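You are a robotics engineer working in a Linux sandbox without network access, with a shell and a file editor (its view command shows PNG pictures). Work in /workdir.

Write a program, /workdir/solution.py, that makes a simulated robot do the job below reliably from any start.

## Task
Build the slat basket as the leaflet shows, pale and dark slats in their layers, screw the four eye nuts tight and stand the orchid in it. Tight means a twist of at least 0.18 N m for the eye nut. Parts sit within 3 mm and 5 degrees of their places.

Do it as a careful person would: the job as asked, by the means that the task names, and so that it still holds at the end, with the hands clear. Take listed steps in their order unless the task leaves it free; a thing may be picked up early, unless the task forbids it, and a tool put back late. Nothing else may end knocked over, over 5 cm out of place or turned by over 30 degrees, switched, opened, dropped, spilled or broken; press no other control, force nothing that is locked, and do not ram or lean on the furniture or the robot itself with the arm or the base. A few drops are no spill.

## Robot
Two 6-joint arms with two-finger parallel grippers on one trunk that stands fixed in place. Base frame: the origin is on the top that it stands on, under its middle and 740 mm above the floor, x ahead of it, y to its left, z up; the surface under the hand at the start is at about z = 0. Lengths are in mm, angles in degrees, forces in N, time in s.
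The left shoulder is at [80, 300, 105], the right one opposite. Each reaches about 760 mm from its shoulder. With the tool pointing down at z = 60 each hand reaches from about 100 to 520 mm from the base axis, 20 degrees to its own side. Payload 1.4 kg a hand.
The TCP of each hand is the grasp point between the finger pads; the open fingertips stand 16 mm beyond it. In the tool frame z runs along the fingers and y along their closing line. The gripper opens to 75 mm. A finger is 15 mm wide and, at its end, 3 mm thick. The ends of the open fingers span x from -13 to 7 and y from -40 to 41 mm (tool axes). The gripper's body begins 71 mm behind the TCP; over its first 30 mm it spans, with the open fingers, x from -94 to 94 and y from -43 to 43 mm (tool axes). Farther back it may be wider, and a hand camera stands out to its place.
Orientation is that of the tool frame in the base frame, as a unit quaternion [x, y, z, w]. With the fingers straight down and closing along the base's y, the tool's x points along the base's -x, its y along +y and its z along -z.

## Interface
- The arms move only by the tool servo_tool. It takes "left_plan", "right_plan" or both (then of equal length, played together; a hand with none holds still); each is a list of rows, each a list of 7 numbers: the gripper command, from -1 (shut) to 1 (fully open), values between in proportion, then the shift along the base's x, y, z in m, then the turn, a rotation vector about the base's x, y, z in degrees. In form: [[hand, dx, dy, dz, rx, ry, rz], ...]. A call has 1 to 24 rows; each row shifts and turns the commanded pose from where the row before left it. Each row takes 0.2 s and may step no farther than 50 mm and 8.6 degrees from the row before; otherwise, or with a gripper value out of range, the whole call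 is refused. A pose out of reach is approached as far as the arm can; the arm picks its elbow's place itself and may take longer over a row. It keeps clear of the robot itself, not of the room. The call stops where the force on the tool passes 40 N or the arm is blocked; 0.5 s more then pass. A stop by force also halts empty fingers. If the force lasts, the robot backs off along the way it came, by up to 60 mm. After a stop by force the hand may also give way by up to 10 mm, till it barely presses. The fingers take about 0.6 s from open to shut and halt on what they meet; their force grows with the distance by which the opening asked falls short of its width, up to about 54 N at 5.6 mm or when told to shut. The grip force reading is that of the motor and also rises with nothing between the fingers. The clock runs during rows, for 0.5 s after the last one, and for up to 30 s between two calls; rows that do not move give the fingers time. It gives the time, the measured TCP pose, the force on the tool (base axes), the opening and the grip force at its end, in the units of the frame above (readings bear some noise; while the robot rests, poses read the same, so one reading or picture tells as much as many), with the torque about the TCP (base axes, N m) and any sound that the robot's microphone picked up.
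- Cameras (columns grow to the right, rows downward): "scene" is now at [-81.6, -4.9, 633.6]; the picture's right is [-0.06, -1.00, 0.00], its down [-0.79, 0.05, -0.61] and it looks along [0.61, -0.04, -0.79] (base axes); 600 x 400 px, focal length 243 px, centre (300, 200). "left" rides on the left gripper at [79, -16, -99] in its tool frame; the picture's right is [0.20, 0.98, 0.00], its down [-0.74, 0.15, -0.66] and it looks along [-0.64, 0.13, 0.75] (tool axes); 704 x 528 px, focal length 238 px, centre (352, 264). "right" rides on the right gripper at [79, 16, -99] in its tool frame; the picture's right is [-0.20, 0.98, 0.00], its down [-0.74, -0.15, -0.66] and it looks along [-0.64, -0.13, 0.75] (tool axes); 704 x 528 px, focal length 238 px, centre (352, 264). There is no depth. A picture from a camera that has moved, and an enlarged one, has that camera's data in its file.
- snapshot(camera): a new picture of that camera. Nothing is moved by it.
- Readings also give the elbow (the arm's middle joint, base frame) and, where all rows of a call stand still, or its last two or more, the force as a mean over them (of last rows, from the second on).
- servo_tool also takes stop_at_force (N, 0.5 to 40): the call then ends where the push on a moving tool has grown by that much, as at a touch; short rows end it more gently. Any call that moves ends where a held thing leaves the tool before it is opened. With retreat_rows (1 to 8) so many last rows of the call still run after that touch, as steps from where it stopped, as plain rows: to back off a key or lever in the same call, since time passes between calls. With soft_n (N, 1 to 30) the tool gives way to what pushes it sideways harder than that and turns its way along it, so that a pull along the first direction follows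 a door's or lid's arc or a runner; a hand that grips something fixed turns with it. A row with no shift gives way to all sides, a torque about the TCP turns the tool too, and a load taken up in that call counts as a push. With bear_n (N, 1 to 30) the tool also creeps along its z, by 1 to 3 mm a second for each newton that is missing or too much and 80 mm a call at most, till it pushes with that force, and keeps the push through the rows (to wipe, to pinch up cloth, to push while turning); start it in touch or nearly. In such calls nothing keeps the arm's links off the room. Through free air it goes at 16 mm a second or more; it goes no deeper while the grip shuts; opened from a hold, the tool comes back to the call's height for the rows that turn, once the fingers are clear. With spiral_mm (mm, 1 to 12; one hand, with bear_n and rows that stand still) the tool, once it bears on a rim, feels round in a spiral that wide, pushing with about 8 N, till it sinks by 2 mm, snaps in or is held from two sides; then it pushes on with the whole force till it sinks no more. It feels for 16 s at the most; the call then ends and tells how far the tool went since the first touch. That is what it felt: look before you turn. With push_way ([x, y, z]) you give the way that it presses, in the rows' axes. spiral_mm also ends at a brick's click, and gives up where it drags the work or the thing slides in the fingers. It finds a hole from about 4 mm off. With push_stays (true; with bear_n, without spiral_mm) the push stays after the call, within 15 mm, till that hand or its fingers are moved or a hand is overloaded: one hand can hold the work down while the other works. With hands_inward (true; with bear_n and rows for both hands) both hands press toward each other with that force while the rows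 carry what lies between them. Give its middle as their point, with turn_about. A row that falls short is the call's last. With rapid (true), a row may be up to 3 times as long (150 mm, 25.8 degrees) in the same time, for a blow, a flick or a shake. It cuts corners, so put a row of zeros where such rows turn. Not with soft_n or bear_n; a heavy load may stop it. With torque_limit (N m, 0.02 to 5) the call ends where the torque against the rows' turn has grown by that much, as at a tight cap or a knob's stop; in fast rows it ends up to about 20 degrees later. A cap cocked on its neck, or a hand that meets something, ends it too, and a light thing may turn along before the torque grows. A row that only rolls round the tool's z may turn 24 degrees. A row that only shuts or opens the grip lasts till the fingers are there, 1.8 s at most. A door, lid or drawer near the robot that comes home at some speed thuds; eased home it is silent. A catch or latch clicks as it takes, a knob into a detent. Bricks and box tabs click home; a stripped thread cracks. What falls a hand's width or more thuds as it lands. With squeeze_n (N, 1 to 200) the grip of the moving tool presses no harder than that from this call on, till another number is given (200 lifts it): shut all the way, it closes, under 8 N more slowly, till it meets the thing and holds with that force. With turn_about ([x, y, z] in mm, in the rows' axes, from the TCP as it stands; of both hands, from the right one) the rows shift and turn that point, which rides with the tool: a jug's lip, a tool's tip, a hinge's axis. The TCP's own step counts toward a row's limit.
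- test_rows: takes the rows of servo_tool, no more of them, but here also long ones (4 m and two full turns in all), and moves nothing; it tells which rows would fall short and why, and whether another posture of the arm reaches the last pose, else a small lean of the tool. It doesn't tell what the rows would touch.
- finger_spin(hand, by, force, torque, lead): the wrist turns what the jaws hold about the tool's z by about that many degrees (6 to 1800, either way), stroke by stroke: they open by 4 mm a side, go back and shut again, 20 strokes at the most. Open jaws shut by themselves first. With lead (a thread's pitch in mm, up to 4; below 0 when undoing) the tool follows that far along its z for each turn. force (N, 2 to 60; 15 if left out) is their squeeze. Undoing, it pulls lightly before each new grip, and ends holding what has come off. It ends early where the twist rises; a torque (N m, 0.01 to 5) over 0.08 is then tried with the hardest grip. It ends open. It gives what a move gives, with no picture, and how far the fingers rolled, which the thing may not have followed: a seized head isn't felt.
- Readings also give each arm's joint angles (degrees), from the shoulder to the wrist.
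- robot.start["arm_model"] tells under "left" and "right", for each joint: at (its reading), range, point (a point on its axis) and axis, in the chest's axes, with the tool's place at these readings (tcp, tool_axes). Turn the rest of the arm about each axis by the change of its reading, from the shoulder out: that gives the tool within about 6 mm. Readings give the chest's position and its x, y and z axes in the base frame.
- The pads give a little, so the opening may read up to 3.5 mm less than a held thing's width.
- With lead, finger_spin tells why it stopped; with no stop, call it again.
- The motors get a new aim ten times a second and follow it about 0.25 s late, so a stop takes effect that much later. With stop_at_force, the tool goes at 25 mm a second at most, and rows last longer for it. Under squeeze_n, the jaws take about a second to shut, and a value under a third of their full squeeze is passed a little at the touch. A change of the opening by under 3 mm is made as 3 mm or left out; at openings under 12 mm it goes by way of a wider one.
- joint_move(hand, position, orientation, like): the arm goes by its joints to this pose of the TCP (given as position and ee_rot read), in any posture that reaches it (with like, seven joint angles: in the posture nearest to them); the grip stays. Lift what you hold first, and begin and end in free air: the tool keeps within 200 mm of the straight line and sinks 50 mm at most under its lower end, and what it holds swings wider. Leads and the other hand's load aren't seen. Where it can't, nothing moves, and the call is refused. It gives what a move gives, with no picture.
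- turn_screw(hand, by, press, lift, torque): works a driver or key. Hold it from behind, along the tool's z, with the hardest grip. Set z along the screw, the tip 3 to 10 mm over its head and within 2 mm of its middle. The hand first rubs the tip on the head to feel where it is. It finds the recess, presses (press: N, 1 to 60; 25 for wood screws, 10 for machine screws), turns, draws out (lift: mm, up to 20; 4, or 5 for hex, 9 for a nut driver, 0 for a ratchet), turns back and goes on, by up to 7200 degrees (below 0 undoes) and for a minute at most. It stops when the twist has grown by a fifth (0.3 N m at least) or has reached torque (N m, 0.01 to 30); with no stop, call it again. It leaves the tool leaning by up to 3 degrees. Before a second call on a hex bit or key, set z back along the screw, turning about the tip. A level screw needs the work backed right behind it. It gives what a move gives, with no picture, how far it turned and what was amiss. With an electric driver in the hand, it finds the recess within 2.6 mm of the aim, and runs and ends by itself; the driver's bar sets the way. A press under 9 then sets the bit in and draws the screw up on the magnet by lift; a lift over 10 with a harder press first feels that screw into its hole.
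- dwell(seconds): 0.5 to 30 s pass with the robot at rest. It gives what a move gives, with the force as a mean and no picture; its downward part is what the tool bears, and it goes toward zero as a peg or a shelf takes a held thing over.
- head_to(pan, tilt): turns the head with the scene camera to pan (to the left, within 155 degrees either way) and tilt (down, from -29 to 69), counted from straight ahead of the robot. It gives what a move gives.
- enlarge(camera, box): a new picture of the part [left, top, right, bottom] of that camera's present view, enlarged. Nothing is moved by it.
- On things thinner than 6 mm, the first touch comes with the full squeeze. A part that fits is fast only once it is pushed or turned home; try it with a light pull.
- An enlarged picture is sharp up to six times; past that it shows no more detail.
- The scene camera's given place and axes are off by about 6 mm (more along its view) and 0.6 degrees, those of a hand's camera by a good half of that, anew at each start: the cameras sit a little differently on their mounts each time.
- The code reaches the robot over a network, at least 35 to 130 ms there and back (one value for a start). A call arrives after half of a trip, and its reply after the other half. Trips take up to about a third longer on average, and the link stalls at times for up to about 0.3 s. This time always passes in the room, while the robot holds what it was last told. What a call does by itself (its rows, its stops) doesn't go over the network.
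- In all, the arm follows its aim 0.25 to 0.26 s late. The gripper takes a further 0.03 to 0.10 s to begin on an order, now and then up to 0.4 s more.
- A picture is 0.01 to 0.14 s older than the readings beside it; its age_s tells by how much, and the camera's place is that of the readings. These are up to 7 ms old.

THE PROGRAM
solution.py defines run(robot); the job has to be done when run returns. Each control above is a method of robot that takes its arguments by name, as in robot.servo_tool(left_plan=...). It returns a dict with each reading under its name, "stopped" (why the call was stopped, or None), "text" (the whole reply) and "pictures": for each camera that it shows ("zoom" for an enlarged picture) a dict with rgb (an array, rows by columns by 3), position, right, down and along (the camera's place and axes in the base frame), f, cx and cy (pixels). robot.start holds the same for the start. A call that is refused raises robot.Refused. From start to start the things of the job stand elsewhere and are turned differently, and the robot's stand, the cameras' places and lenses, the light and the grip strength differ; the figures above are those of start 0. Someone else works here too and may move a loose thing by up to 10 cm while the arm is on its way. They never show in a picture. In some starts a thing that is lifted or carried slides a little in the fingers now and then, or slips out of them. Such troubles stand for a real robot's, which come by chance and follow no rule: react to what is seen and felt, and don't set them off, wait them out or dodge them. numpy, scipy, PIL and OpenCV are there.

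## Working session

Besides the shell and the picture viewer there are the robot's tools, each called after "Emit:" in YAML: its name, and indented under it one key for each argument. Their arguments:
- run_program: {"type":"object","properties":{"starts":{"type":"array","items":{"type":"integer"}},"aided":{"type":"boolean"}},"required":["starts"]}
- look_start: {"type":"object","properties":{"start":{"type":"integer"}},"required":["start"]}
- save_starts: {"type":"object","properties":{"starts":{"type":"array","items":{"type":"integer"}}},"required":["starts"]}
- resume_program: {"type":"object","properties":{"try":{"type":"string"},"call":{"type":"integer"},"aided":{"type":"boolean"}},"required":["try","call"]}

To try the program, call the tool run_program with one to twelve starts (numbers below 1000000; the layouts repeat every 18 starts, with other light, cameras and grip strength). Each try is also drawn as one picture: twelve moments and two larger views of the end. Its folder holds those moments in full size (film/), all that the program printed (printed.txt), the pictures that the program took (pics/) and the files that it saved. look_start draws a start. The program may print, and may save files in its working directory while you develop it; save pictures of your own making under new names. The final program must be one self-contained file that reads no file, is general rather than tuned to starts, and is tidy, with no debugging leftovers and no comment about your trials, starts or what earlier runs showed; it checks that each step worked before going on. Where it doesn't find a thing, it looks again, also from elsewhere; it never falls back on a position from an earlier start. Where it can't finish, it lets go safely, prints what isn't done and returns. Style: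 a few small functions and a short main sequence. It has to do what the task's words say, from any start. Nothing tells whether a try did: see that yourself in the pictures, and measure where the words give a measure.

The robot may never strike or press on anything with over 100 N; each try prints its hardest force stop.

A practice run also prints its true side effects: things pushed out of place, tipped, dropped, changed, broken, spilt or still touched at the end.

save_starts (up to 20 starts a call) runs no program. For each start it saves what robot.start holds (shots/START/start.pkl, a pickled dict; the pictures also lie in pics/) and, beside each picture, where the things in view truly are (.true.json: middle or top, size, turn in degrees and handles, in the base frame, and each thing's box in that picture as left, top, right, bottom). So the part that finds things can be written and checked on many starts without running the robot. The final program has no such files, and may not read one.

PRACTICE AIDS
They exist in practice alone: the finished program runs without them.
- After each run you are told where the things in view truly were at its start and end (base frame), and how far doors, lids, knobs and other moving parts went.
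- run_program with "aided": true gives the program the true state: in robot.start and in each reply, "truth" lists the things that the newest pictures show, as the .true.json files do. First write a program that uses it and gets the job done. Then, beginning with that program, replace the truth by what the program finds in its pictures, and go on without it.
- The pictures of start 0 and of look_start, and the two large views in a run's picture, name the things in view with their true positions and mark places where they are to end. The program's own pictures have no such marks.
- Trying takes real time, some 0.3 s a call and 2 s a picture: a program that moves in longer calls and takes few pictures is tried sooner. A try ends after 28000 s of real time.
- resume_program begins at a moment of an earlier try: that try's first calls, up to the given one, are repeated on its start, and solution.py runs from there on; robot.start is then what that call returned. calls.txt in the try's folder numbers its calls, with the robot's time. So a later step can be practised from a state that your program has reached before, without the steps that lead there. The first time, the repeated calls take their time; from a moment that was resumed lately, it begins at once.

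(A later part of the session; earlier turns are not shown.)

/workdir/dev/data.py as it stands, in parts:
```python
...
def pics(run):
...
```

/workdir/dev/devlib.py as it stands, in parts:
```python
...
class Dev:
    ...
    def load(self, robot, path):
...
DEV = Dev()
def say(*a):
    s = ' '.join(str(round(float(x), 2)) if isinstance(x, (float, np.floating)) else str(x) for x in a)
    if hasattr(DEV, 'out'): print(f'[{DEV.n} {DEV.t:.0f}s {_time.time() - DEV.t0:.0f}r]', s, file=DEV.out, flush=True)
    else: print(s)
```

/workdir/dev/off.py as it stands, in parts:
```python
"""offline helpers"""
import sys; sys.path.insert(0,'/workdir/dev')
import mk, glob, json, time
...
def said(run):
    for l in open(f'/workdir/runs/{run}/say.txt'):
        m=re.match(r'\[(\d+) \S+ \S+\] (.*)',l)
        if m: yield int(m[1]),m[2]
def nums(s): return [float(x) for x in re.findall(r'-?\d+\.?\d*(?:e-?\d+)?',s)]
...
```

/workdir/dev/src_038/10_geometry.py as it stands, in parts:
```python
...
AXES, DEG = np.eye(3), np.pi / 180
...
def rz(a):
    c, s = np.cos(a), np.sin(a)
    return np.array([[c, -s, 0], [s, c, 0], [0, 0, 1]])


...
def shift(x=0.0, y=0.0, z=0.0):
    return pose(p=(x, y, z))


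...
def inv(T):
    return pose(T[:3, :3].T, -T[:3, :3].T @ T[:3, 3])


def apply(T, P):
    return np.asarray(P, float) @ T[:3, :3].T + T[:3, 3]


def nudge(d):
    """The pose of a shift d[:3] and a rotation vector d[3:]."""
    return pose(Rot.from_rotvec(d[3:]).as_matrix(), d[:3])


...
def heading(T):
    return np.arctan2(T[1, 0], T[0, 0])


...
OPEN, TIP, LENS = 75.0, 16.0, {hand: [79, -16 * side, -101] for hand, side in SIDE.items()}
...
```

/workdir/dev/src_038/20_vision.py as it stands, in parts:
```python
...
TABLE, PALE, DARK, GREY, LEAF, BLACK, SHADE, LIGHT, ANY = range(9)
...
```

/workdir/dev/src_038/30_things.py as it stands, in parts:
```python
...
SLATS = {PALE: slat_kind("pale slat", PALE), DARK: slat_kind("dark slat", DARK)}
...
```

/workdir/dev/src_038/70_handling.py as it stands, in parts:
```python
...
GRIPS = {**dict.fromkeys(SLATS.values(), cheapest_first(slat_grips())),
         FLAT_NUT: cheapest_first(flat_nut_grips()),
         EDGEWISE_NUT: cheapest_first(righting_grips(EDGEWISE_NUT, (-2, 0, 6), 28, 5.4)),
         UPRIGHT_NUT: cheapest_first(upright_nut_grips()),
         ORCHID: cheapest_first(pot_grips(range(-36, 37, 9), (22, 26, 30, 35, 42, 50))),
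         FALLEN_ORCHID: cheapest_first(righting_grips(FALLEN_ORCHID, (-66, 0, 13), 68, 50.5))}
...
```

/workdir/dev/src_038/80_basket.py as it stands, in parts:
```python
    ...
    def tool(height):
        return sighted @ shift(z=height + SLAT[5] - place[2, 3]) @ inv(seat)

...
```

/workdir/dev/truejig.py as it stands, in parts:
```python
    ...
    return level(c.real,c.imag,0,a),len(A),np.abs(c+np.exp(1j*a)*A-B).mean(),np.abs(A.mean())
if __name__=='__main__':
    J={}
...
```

View /tmp/m.png

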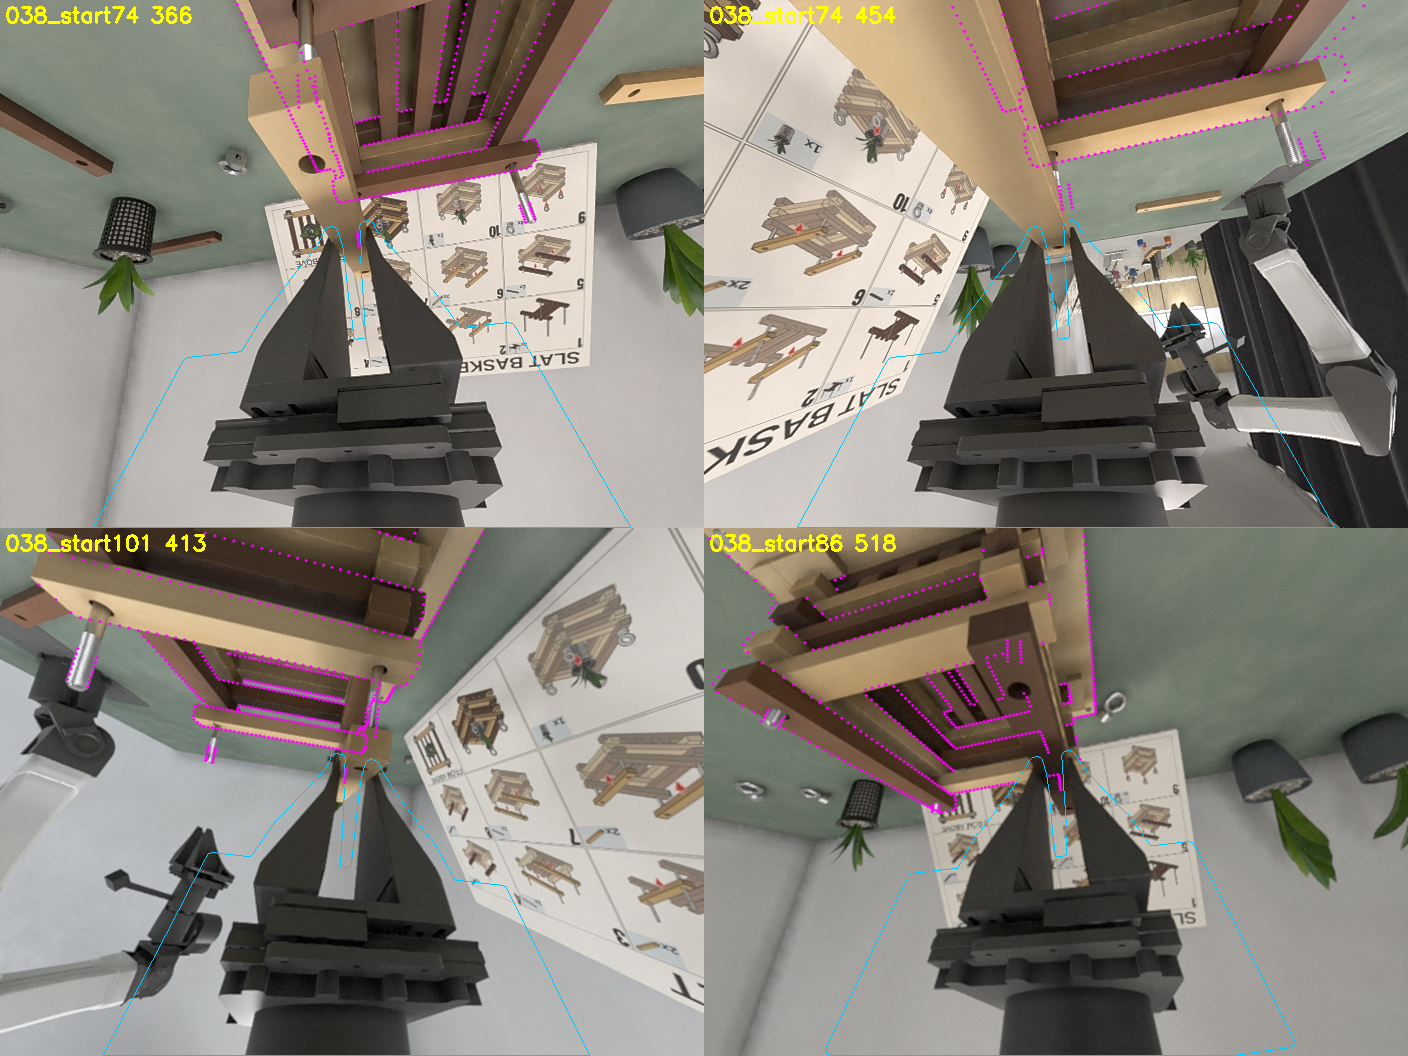

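```bash
cd /workdir/dev; cat > /tmp/a.py <<'E'
import sys; sys.path.insert(0,'/workdir/dev'); from off import *
import pickle
D=[]; U=np.array([1,1,1,DEG,DEG,DEG])
for run in sorted(glob.glob('/workdir/runs/03[678]_*')):
    run=os.path.basename(run)
    if not os.path.exists(f'/workdir/runs/{run}/say.txt') or not glob.glob(f'/workdir/runs/{run}/state_1_*'): continue
    L=log(run); TR={n:(r['truth']['things'] if isinstance(r['truth'],dict) else r['truth']) for n,name,kw,r in L if r.get('truth')}
    notes={n:kw for n,name,kw,r in L if name=='note:view'}; P={n:p for n,c,z,p,r in pics(run)}
    jig=DEV.load(None,glob.glob(f'/workdir/runs/{run}/state_1_*')[0]).jig; cur=None; nb=0
    for n,l in said(run):
        if l.startswith('DONE lay'): nb+=1
        if l.startswith(('walled','TROUBLE',' down')): cur=None
        if l.startswith('move'):
            cur=None
            if 'slat' in l and l.endswith('True'):
                xz=vec(l)[2]; g=min(GRIPS[SLATS[PALE]],key=lambda g:np.abs(g.tool[[0,2],3]-xz).sum()+.001*g.cost)
                cur=dict(run=run,nb=nb,hand=l.split()[3],cost=float(l.split()[4]),tool=g.tool,seat=None,jig=jig,events=[]); D.append(cur)
        if not cur: continue
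        if l.startswith(' pick'): cur['off']=vec(l)[0]
        if l.startswith(' held'):
            if cur['seat'] is None: cur['seat']=shift(*-cur['off']@notes[n]['tool'][:3,:3]*[1,0,1])@inv(cur['tool'])
            before=cur['seat']
            if nums(l)[0]>.5: cur['seat']=before@nudge(vec(l)[0]*U)
            cur['events'].append(dict(what='held',n=n,before=before,seat=cur['seat'],share=nums(l)[0],pic=P[n],note=notes[n],truth=TR.get(n)))
        if l.startswith(' sight'):
            a,b=vec(l); s1=nums(l.split('[')[0])[0]; s2=nums(l.split(']')[1].split('[')[0])[0]
            B=jig if s1<.5 else jig@nudge(a*U) if s2<.5 else jig@nudge(a*U)@nudge(b*U)
            cur['events'].append(dict(what='sight',n=n,seat=cur['seat'],B=B,share=s1,corr=a,pic=P[n],note=notes[n],truth=TR.get(n)))
        if l.startswith(' probe'): cur['events'].append(dict(what='probe',n=n,aside=vec(l)[0],lag=nums(l.split(']')[1])[0],miss=vec(l)[2]))
D=[d for d in D if any(e['what']=='probe' for e in d['events'])]
pickle.dump(D,open('/workdir/dev/slats.pkl','wb')); print(len(D))
E
python3 /tmp/a.py; cat > /tmp/sl.py <<'E'
import sys; sys.path.insert(0,'/workdir/dev'); import off; from off import *
import pickle
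D=pickle.load(open('/workdir/dev/slats.pkl','rb'))
def true_rel(e):
    "true slat centre relative to the basket's middle, base axes"
    F=[t for t in e['truth'] if t['name']=='basket floor']; S=[t for t in e['truth'] if 'slat' in t['name'] and t['centre'][2]>125]
    if not F or not S: return None
    return np.subtract(max(S,key=lambda t:t['centre'][2])['centre'],[*F[0]['centre'][:2],F[0]['centre'][2]-69])
def error(e,B,seat):
    "true minus perceived, along (forward), across (left), up"
    t=true_rel(e)
    if t is None: return None
    S=e['note']['tool']@seat; p=(inv(B)@S)[:3,3]; Rb=rz(heading(B))
    return rz(heading(S)).T@(t-Rb@p)
def first(d):
    E=d['events']; k=[i for i,e in enumerate(E) if e['what']=='probe'][0]
    return E[k-1],E[k]
def tilt_of(d): return round(np.arccos(-d['tool'][2,2])/DEG)
def along_of(d): return round(apply(d['tool'],[6.5 if tilt_of(d) else -4,0,TIP])[0])
if __name__=='__main__':
    rows=[]
    for d in D:
        s,p=first(d); e=error(s,s['B'],s['seat'])
        if e is not None: rows.append([tilt_of(d),along_of(d),d['nb'],d['hand']=='left',p['lag']>5,*e,*p['miss'][:2]])
    r=np.array(rows,float); print(len(r),'fail',r[:,4].mean())
    for name,k in (('tilt',0),('along',1),('nb',2),('left',3),('fail',4)):
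        for v in np.unique(r[:,k]):
            m=r[r[:,k]==v]; print(name,v,len(m),'fail %.2f'%m[:,4].mean(),m[:,5:8].mean(0),m[:,5:8].std(0))
E
python3 /tmp/sl.py
```

```text
499
8 fail 0.5
tilt 14.0 1 fail 0.00 [-1.58 -0.9   2.45] [0. 0. 0.]
tilt 26.0 1 fail 0.00 [ 0.77  0.37 -0.32] [0. 0. 0.]
tilt 32.0 1 fail 0.00 [ 0.3  -0.55  0.14] [0. 0. 0.]
tilt 40.0 5 fail 0.80 [2.24 0.24 0.06] [1.5  2.02 1.6 ]
along -20.0 1 fail 1.00 [ 3.38 -0.53  0.2 ] [0. 0. 0.]
along 0.0 3 fail 0.67 [ 2.39 -0.36 -1.13] [1.34 0.56 0.68]
along 20.0 2 fail 0.00 [-0.64 -0.73  1.29] [0.94 0.17 1.15]
along 40.0 1 fail 0.00 [ 1.69 -1.1   0.43] [0. 0. 0.]
along 58.0 1 fail 1.00 [-0.27  4.25  2.75] [0. 0. 0.]
nb 2.0 1 fail 0.00 [ 0.3  -0.55  0.14] [0. 0. 0.]
nb 7.0 1 fail 0.00 [-1.58 -0.9   2.45] [0. 0. 0.]
nb 10.0 5 fail 0.80 [2.24 0.24 0.06] [1.5  2.02 1.6 ]
nb 11.0 1 fail 0.00 [ 0.77  0.37 -0.32] [0. 0. 0.]
left 0.0 8 fail 0.50 [1.34 0.01 0.32] [1.78 1.66 1.51]
fail 0.0 4 fail 0.00 [ 0.29 -0.55  0.67] [1.19 0.57 1.06]
fail 1.0 4 fail 1.00 [ 2.38  0.57 -0.03] [1.65 2.14 1.78]
```

```bash
cd /workdir; ls; ls dev dev/src; wc -l dev/src/*.py
```

```text
dev
pics
runs
shots
solution.py
start0
dev:
armfit.py
ba.py
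base.py
data.py
devlib.py
e.py
e1.py
e2.py
e3.py
e4.py
ed.py
fits.pkl
fits2.pkl
go.py
gt.py
gt2.py
inject.py
jig.py
kin.py
m1.py
maps.py
mk.py
mont.py
nutlib.txt
off.py
p.npy
rec.py
s.sh
slats.pkl
src
src_032
src_036
src_037
src_038
st
t.py
t.sh
t2.py
truejig.py
vis.py

dev/src:
10_geometry.py
20_vision.py
30_things.py
40_arm.py
50_site.py
60_survey.py
70_handling.py
80_basket.py
82_nuts.py
85_orchid.py
90_main.py
   212 dev/src/10_geometry.py
   246 dev/src/20_vision.py
   311 dev/src/30_things.py
   300 dev/src/40_arm.py
   240 dev/src/50_site.py
   128 dev/src/60_survey.py
   398 dev/src/70_handling.py
    82 dev/src/80_basket.py
   131 dev/src/82_nuts.py
    26 dev/src/85_orchid.py
   103 dev/src/90_main.py
  2177 total
```

```bash
cd /workdir/dev; cat src/10_geometry.py src/20_vision.py
```

```text
"""Builds the slat basket, screws its eye nuts tight and stands the orchid in it.

Lengths are in mm. Poses are 4 x 4 matrices, in the base frame unless told otherwise.
"""
import copy
import itertools

import cv2
import numpy as np
from scipy.spatial.transform import Rotation as Rot


class Mishap(Exception):
    """A step that did not work."""


# ---------------------------------------------------------------- geometry

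AXES, DEG = np.eye(3), np.pi / 180


def rx(a):
    c, s = np.cos(a), np.sin(a)
    return np.array([[1, 0, 0], [0, c, -s], [0, s, c]])


def ry(a):
    c, s = np.cos(a), np.sin(a)
    return np.array([[c, 0, s], [0, 1, 0], [-s, 0, c]])


def rz(a):
    c, s = np.cos(a), np.sin(a)
    return np.array([[c, -s, 0], [s, c, 0], [0, 0, 1]])


def pose(R=AXES, p=(0, 0, 0)):
    T = np.eye(4)
    T[:3, :3], T[:3, 3] = R, p
    return T


def shift(x=0.0, y=0.0, z=0.0):
    return pose(p=(x, y, z))


def level(x, y, z, yaw):
    return pose(rz(yaw), (x, y, z))


def inv(T):
    return pose(T[:3, :3].T, -T[:3, :3].T @ T[:3, 3])


def apply(T, P):
    return np.asarray(P, float) @ T[:3, :3].T + T[:3, 3]


def nudge(d):
    """The pose of a shift d[:3] and a rotation vector d[3:]."""
    return pose(Rot.from_rotvec(d[3:]).as_matrix(), d[:3])


def twist(T):
    return np.r_[T[:3, 3], Rot.from_matrix(T[:3, :3]).as_rotvec()]


def heading(T):
    return np.arctan2(T[1, 0], T[0, 0])


def apart(A, B):
    return np.linalg.norm(A[:3, 3] - B[:3, 3])


def turned(A, B):
    return np.linalg.norm(twist(inv(A) @ B)[3:])


def between(A, B, share):
    """The pose at this share of the straight way from A to B."""
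    return A @ nudge(share * twist(inv(A) @ B))


def unit(v):
    return v / (np.linalg.norm(v, axis=-1, keepdims=True) + 1e-9)


def grid(*ranges):
    return np.array(list(itertools.product(*ranges)), float)


def circle(radius, z=0.0, count=24):
    a = np.arange(count) * 2 * np.pi / count
    return np.c_[radius * np.cos(a), radius * np.sin(a), np.full(count, z)]


def corners(box):
    """The corners of a box given as middle and half size."""
    return box[:3] + box[3:6] * grid(*3 * [(-1, 1)])


def spread(mm, degrees):
    """The information of a pose that is known this well along and about each axis."""
    return np.diag(np.r_[np.ones(3) * mm, np.ones(3) * degrees * DEG] ** -2.0)


# ---------------------------------------------------------------- the arms' build

SIDE = {"left": 1.0, "right": -1.0}
FOOT = {hand: np.array([60.0, 300.0 * side, 105.0]) for hand, side in SIDE.items()}
UPPER, FORE, WRIST, HAND, CRANK, FORE_BEND = 264.0, 252.3, 74.0, 166.3, 44.0, 13.76 * DEG
LOW = np.array([-148.0, -88.0, 2.0, -88.0, 2.0, -118.0]) * DEG
HIGH = np.array([173.0, 118.0, 175.0, 88.0, 178.0, 118.0]) * DEG
OPEN, TIP, LENS = 75.0, 16.0, {hand: [79, -16 * side, -101] for hand, side in SIDE.items()}
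FINGER = np.array([[16, -4, 6.5, 3], [6, -12.5, 7, 5], [-12, -25, 7.5, 11], [-39, -45, 8, 22], [-58, -85, 8, 27],
                   [-70, -85, 8, 23]])  # cuts through a finger: z, least x, most x, thickness
PALM = np.array([[-37, 0, -82, 57, 43, 19], [-44, 0, -115, 33, 33, 14]], float)


def chain(hand, q):
    """The places and axes of the six joints, and the tool's pose, at the joint angles q."""
    s, R = SIDE[hand], rz(-SIDE[hand] * q[0])
    shoulder = FOOT[hand] + 20.0 * R[:, 0]
    elbow = shoulder + UPPER * (R @ ry(q[1]))[:, 2]
    wrist = elbow + FORE * (R @ ry(q[1] + q[2] - FORE_BEND))[:, 2]
    W = R @ ry(q[1] + q[2] + q[3])
    H = W @ rx(-s * (q[4] - np.pi / 2)) @ rz(-s * q[5])
    knuckle = wrist + WRIST * W[:, 2]
    places = np.array([FOOT[hand], shoulder, elbow, wrist, knuckle, knuckle])
    axes = np.array([-s * AXES[2], R[:, 1], R[:, 1], R[:, 1], -s * W[:, 0], -s * H[:, 2]])
    return places, axes, pose(H, knuckle + H @ [CRANK, 0, HAND])


def fk(hand, q):
    return chain(hand, q)[2]


def ik(hand, T):
    """The joint angles for a tool pose; beyond the links' length the elbow comes out straight."""
    s = SIDE[hand]
    knuckle = T[:3, 3] - T[:3, :3] @ [CRANK, 0, HAND] - FOOT[hand]
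    azimuth = np.arctan2(knuckle[1], knuckle[0])
    R = rz(-azimuth) @ T[:3, :3]
    pitch = np.arctan2(R[0, 2], R[2, 2]) % (2 * np.pi)
    r, z = np.hypot(*knuckle[:2]) - 20.0 - WRIST * np.sin(pitch), knuckle[2] - WRIST * np.cos(pitch)
    bend = np.arccos(np.clip((r * r + z * z - UPPER ** 2 - FORE ** 2) / (2 * UPPER * FORE), -1, 1))
    lift = np.arctan2(r, z) - np.arctan2(FORE * np.sin(bend), UPPER + FORE * np.cos(bend))
    return np.array([-s * azimuth, lift, bend + FORE_BEND, pitch - lift - bend - FORE_BEND,
                     np.pi / 2 + s * np.arcsin(np.clip(R[1, 2], -1, 1)), -s * np.arctan2(R[1, 0], R[1, 1])])


def leeway(q):
    """Degrees left to the nearest joint limit or to a nearly straight elbow."""
    return min((q - LOW).min(), (HIGH - q).min(), q[2] - FORE_BEND - 0.25) / DEG


def camera_gap(hand, q):
    """How far the hand's camera and flank are from where the robot keeps them off its own upper arm."""
    places, _, T = chain(hand, q)
    points = apply(T, [LENS[hand], [20, 80 * SIDE[hand], -180]])
    return np.linalg.norm(np.linspace(places[1], places[2], 12)[:, None] - points, axis=-1).min() - 80


def weight_torques(hand, q):
    """What the links' weight puts on each joint, in N m."""
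    places, axes, T = chain(hand, q)
    middles = np.array([places[1:3].mean(0), places[2:4].mean(0), places[3], places[4], apply(T, [-35, 0, -95])])
    borne = np.array([1.4, 1.0, 0.4, 0.4, 0.7]) * (np.arange(6)[:, None] <= [1, 2, 2, 3, 5])
    lever = borne @ middles - borne.sum(1, keepdims=True) * places
    return -9.81e-3 * (axes[:, 0] * lever[:, 1] - axes[:, 1] * lever[:, 0])


def pointing(yaw, tilt, lean=0.0):
    """The tool's axes with the fingers tilted from straight down toward this yaw (degrees)."""
    return rz(yaw * DEG) @ ry((180 - tilt) * DEG) @ rx(lean * DEG)


def finger_cut(z, count):
    """Points round the cut at z through the finger on the +y side, with shut jaws."""
    least, most, thick = (np.interp(-z, -FINGER[:, 0], FINGER[:, k]) for k in (1, 2, 3))
    return grid(np.linspace(least, most, count), (0, thick), [z])


def both_fingers(points, opening):
    one = points + np.eye(points.shape[1])[1] * opening / 2
    return one, one * (1 - 2 * np.eye(points.shape[1])[1])


def hand_hulls(opening):
    """The gripper as convex parts in the tool's frame."""
    parts = [np.r_[finger_cut(a, 2), finger_cut(b, 2)] for a, b in zip(FINGER[:, 0], FINGER[1:, 0])]
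    return [f for part in parts for f in both_fingers(part, opening)] + [corners(box) for box in PALM]


def balls(points, radius):
    return np.c_[points, np.full(len(points), radius)]


FINGER_BALLS = balls(np.concatenate([finger_cut(z, 3 + int(16 - z) // 9) for z in (16, 12, 7, 1, *range(-6, -71, -8))]), 0)
PALM_BALLS = np.r_[balls(grid(np.linspace(-86, 6, 8), np.linspace(-35, 35, 6), (-79, -93)), 9),
                   balls(grid([-44], [0], (-115, -140, -165)), 36)]


def hand_balls(hand, opening):
    """The gripper, its camera and the camera's boom as balls in the tool's frame."""
    boom = np.linspace([-14, 0, -125], LENS[hand], 12)
    return np.r_[(*both_fingers(FINGER_BALLS, opening), PALM_BALLS, balls(boom, 8), balls(boom[-1:], 17))]


def link_balls(places):
    return balls(np.concatenate([np.linspace(a, b, 6) for a, b in zip(places[1:4], places[2:5])]), 48)


# ---------------------------------------------------------------- pictures

TABLE, PALE, DARK, GREY, LEAF, BLACK, SHADE, LIGHT, ANY = range(9)
HUES = np.array([[0.0, 0.0], [0.29, 0.22], [0.45, 0.15], [0.11, -0.12], [-0.2, 0.6]], np.float32)


def chroma(rgb, blur=0.8):
    light = np.log(cv2.GaussianBlur(rgb.astype(np.float32), (0, 0), blur) + 4)
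    return light[..., :2] - light[..., 1:]


def table_hue(rgb):
    """The hue of the table, which is the greenest large thing under a hand."""
    hue = chroma(rgb, 1.5)[:220].reshape(-1, 2)
    return np.median(hue[hue[:, 0] < np.percentile(hue[:, 0], 30) + 0.04], axis=0)


def given_pose(picture):
    axes = Rot.from_matrix(np.array([picture["right"], picture["down"], picture["along"]]).T)
    return pose(axes.as_matrix(), picture["position"])


def pixels(image, uv):
    flat = uv.reshape(-1, uv.shape[-2], 2).astype(np.float32)
    out = cv2.remap(image, flat[..., 0], flat[..., 1], cv2.INTER_LINEAR, borderMode=cv2.BORDER_REPLICATE)
    return out.reshape(uv.shape[:-1] + image.shape[2:])


class Lens:
    """A camera at its pose, and the parts of its picture that are hidden."""

    def __init__(self, picture, camera):
        self.f, self.centre = picture["f"], np.array([picture["cx"], picture["cy"]]) - 0.5
        self.pose, self.hidden = camera, np.zeros(picture["rgb"].shape[:2], np.uint8)

    def project(self, P):
        return self.f * P[..., :2] / np.maximum(P[..., 2:], 1.0) + self.centre

    def spots(self, P):
        """Where points of the base frame lie in the picture."""
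        return self.project(apply(inv(self.pose), P))

    def rays(self, uv):
        return np.concatenate([(uv - self.centre) / self.f, np.ones_like(uv[..., :1])], -1)

    def ground(self, uv, z):
        """Where the rays of these pixels come down to the height z."""
        rays = self.rays(np.asarray(uv, float)) @ self.pose[:3, :3].T
        return self.pose[:3, 3] + rays * (z - self.pose[2, 3]) / np.minimum(rays[..., 2:], -1e-3)

    def shows(self, uv, border=3):
        h, w = self.hidden.shape
        u, v = np.moveaxis(np.round(np.clip(uv, -1, 9999)).astype(int), -1, 0)
        inside = (u >= border) & (v >= border) & (u < w - border) & (v < h - border)
        return inside & (self.hidden[v.clip(0, h - 1), u.clip(0, w - 1)] == 0)

    def hide(self, points, margin=1.0):
        """Leave out what the hull of these points covers, widened by a margin (mm)."""
        P = apply(inv(self.pose), points)
        P = P[P[:, 2] > 5]
        if len(P) > 2:
            hull = cv2.convexHull(np.clip(self.project(P), -9999, 9999).astype(np.int32))
            cv2.fillConvexPoly(self.hidden, hull, 1)
            cv2.polylines(self.hidden, [hull], True, 1, int(min(2 * margin * self.f / P[:, 2].mean(), 200)) + 3)


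class View(Lens):
    """A picture, with each pixel's likeness to the table, the two woods, grey things, leaves and black mesh, and its shade."""

    def __init__(self, picture, camera, tint):
        super().__init__(picture, camera)
        self.rgb = picture["rgb"].astype(np.float32)
        hue = chroma(self.rgb) - tint
        far = np.stack([((hue[..., 0] - a) / 0.06) ** 2 + ((hue[..., 1] - b) / 0.09) ** 2 for a, b in HUES])
        like = np.exp(-0.5 * np.minimum(far - far.min(0), 40)).astype(np.float32)
        like, light = like / like.sum(0), self.rgb.mean(-1)
        table = np.median(np.append(light[like[TABLE] > 0.7], 90))
        mesh = cv2.GaussianBlur(cv2.morphologyEx(light, cv2.MORPH_OPEN, np.ones((5, 5))), (0, 0), 0.8) / table
        red = np.clip((self.rgb[..., 0] - self.rgb[..., 1]) / table / 0.08 - 0.5, 0, 1)
        black, shade = np.clip((0.54 - mesh) / 0.2, 0, 1) * (1 - red) * (1 - like[LEAF]), -np.log(self.rgb[..., 0] + 8)
        self.like = np.dstack([*like, black, shade]).astype(np.float32)

    def lens(self):
        """The view without its picture, which takes much room."""
        lens = Lens({"f": self.f, "cx": 0, "cy": 0, "rgb": self.rgb}, self.pose)
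        lens.centre, lens.hidden = self.centre, self.hidden
        return lens

    def tone(self, tone, uv):
        return pixels(self.like[..., tone], uv)


# ---------------------------------------------------------------- outlines
# A rim is a point on a body's outline, the outline's direction there and the way out of the body.

BEVEL = 1.0


def first_hit(boxes, eye, rays):
    """For each ray, the run to the first box (rows: middle, half size, tone) and that box's tone."""
    rays = np.where(np.abs(rays) < 1e-9, 1e-9, rays)[:, None]
    a, b = (boxes[:, :3] - boxes[:, 3:6] - eye) / rays, (boxes[:, :3] + boxes[:, 3:6] - eye) / rays
    near, far = np.minimum(a, b).max(-1), np.maximum(a, b).min(-1)
    near = np.where((near < far) & (far > 0), near, np.inf)
    run = near.min(1)
    return run, np.where(np.isfinite(run), boxes[near.argmin(1), 6], TABLE).astype(int)


def rounded(core, way, hint, radius, eye):
    """The rims where the line of sight grazes a round edge about these core points."""
    out = unit(np.cross(way, core - eye))
    out = out * np.where((out * hint).sum(-1, keepdims=True) < 0, -1, 1)
    return np.stack([core + radius * out, np.broadcast_to(way, core.shape), out], 1)


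def box_rims(box, eye, step, thin):
    """A box's outline, but for the edges behind a face that is seen under a thinner angle than this."""
    middle, half = box[:3], box[3:6] - BEVEL
    beyond = {(axis, sign): sign * (eye[axis] - middle[axis]) - half[axis] for axis in range(3) for sign in (-1, 1)}
    out, far = [np.zeros((0, 3, 3))], np.linalg.norm(eye - middle)
    for (axis, i, j), si, sj in itertools.product(itertools.permutations(range(3)), (-1, 1), (-1, 1)):
        if beyond[i, si] > 0 >= beyond[j, sj] and (j != 2 or 2 * half[j] * beyond[i, si] > thin * far ** 2):
            t = np.linspace(1.5 - half[axis], half[axis] - 1.5, max(3, int(2 * half[axis] / step)))
            corner = si * AXES[i] + sj * AXES[j]
            out.append(rounded(middle + corner * half + t[:, None] * AXES[axis], AXES[axis], corner, BEVEL, eye))
    return np.concatenate(out)


def cone_rims(foot, top, radii, eye, count):
    """The two sides of an upright cylinder or slim cone."""
    core, side = np.linspace(foot, top, count), np.cross(AXES[2], np.subtract(foot, eye))
    return np.concatenate([rounded(core, AXES[2], s * side, np.linspace(*radii, count)[:, None], eye) for s in (-1, 1)])


def end_rims(radius, z, up, eye, count=36):
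    """The round edge of a body's upper (up = 1) or lower (-1) end, where it is part of the outline."""
    out, core = circle(1, 0, count), circle(radius, z, count)
    keep = (((eye - core) * out).sum(1) > 0) != (up * (eye[2] - z) > 0)
    return rounded(core, np.cross(AXES[2], out), out + up * AXES[2], 0, eye)[keep]


def normals(view, X, rims):
    """Rims of a body at X (camera frame): their places, their pixels and their outward ways in the picture."""
    P = apply(X, rims[:, 0])
    uv = view.project(P)
    along, outward = (view.project(P + 0.1 * rims[:, k] @ X[:3, :3].T) - uv for k in (1, 2))
    n = unit(along[:, ::-1] * [1, -1])
    return P, uv, n * np.sign((n * outward).sum(1, keepdims=True))


def outline(view, X, boxes, posts=(), step=4.0, first=0):
    """The visible rims of boxes (from the first on) and grey posts at X, with the tones inside and outside of them."""
    eye = inv(X)[:3, 3]
    parts = [(box_rims(box, eye, step, 4.0 / view.f), box[6]) for box in boxes[first:]]
    parts += [(cone_rims(foot, top, (radius, radius), eye, 7), GREY) for foot, top, radius in posts]
    rims = np.concatenate([r for r, _ in parts])
    inner = np.concatenate([np.full(len(r), tone, int) for r, tone in parts])
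    P, uv, n = normals(view, X, rims)
    keep = (P[:, 2] > 20) & view.shows(uv) & (first_hit(boxes, eye, rims[:, 0] + 0.6 * rims[:, 2] - eye)[0] > 0.99)
    outer = [first_hit(boxes, eye, view.rays(uv + (s + 0.5 * view.f / P[:, 2:]) * n) @ X[:3, :3])[1] for s in (0.5, 3.0)]
    keep &= (outer[0] == outer[1]) & (outer[0] != inner)
    return rims[keep], inner[keep], outer[0][keep]


def plain_outline(view, X, rims, tone, outer=ANY):
    P = apply(X, rims[:, 0])
    keep = (P[:, 2] > 20) & view.shows(view.project(P))
    return rims[keep], np.full(keep.sum(), tone), np.broadcast_to(outer, len(rims))[keep]


def contrast(view, uv, n, inner, outer, offsets):
    """How well each rim's two tones meet at these offsets along its normal, from 0 to 1. A mirror has any tone."""
    def tones(steps):
        return sum(pixels(view.like, uv[:, None] + (offsets + s)[:, None] * n[:, None]) for s in steps) / len(steps)

    within, beyond, rows = tones((-1.2, -2.4)), tones((1.2, 2.4)), np.arange(len(uv))
    darker = (beyond - within)[..., SHADE] / 0.25
    if (inner == ANY).all():
        return np.abs(darker).clip(0, 1)
    other = np.select([outer[:, None] == each for each in (ANY, SHADE, LIGHT)],
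                      [1 - beyond[rows, :, inner], darker.clip(0, 1), (-darker).clip(0, 1)],
                      beyond[rows, :, np.minimum(outer, GREY)])
    return within[rows, :, inner] * other


def match(view, uv, n, inner, outer, reach):
    """The offset of the picture's edge from each rim, and a weight for it."""
    offsets, near = np.arange(-reach, reach + 0.01, 0.5), np.arange(-2.5, 2.51, 0.25)
    good = contrast(view, uv, n, inner, outer, offsets)
    rough = offsets[(good * np.exp(-0.5 * (offsets / reach) ** 2)).argmax(1)]
    line = uv[:, None] + (rough[:, None] + near)[..., None] * n[:, None]
    change = pixels(view.rgb, line + 0.7 * n[:, None]) - pixels(view.rgb, line - 0.7 * n[:, None])
    on_table = (outer == TABLE) | (outer == ANY) & (view.tone(TABLE, line[:, -1]) > 0.5)
    slope = np.where((on_table & (inner < GREY))[:, None], change[..., 1] - change[..., 0], np.linalg.norm(change, axis=-1))
    slope = np.maximum(slope - 0.55 * slope.max(1, keepdims=True), 0) + 1e-9
    offset = rough + (slope * near).sum(1) / slope.sum(1)
    return offset, good.max(1) * (good.max(1) > 0.25) * view.shows(uv + offset[:, None] * n)


class Fit:
    """A body moved from a guess till its edges lie on the picture's.

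    prior is the information on the guess in the body's frame. Gives the pose, the information
    that the picture added, the number of rims in view and the share of them that was found."""

    def __init__(self, view, guess, edges, prior, reaches=(8, 4, 2)):
        start = X = inv(view.pose) @ guess
        self.gained, self.share, self.count = np.zeros((6, 6)), 0.0, 0
        for reach in reaches:
            rims, inner, outer = edges(view, X)
            if len(rims) < 8:
                self.share = 0.0
                break
            _, uv, n = normals(view, X, rims)
            offset, weight = match(view, uv, n, inner, outer, reach)
            for scale in reach * np.array([0.7, 0.4, 0.3, 0.3]):
                P = apply(X, rims[:, 0])
                miss = offset + ((uv - view.project(P)) * n).sum(1)
                g = view.f / P[:, 2:] * np.c_[n, -(n * P[:, :2]).sum(1) / P[:, 2]] @ X[:3, :3]
                J, w = np.c_[g, np.cross(rims[:, 0], g)], weight / (1 + (miss / scale) ** 2) ** 2
                self.gained = J.T @ (w[:, None] * J)
                X = X @ nudge(np.linalg.solve(self.gained + prior, J.T @ (w * miss) - prior @ twist(inv(start) @ X)))
            self.share, self.count = np.mean((weight > 0) & (np.abs(miss) < 0.75 * reach)), len(rims)
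        self.seen, self.pose = X, view.pose @ X


def best_fit(view, guesses, edges, prior, reaches=(8, 4, 2)):
    return max((Fit(view, guess, edges, prior, reaches) for guess in guesses), key=lambda fit: fit.share)


def slide(view, guess, edges, reach):
    """Swing a body about the camera by up to reach pixels, to where its outline falls best on the picture."""
    X = inv(view.pose) @ guess
    rims, inner, outer = edges(view, X)
    if len(rims) < 8:
        return guess
    some = slice(None, None, len(rims) // 250 + 1)
    _, uv, n = normals(view, X, rims[some])
    moves, rows = grid(*2 * [np.arange(-reach, reach + 1, 2.0)]), np.arange(len(uv))
    soft = cv2.GaussianBlur(view.like, (0, 0), 1.5)
    own = pixels(soft, (uv - 3 * n)[:, None] + moves)[rows, :, inner[some]]
    other = pixels(soft, (uv + 3 * n)[:, None] + moves)[rows, :, np.minimum(outer[some], GREY)]
    a, b = unit(view.rays(uv.mean(0) + np.array([[0, 0], moves[(own * other).sum(0).argmax()]])))
    return view.pose @ nudge(np.r_[0, 0, 0, np.cross(a, b)]) @ X
```

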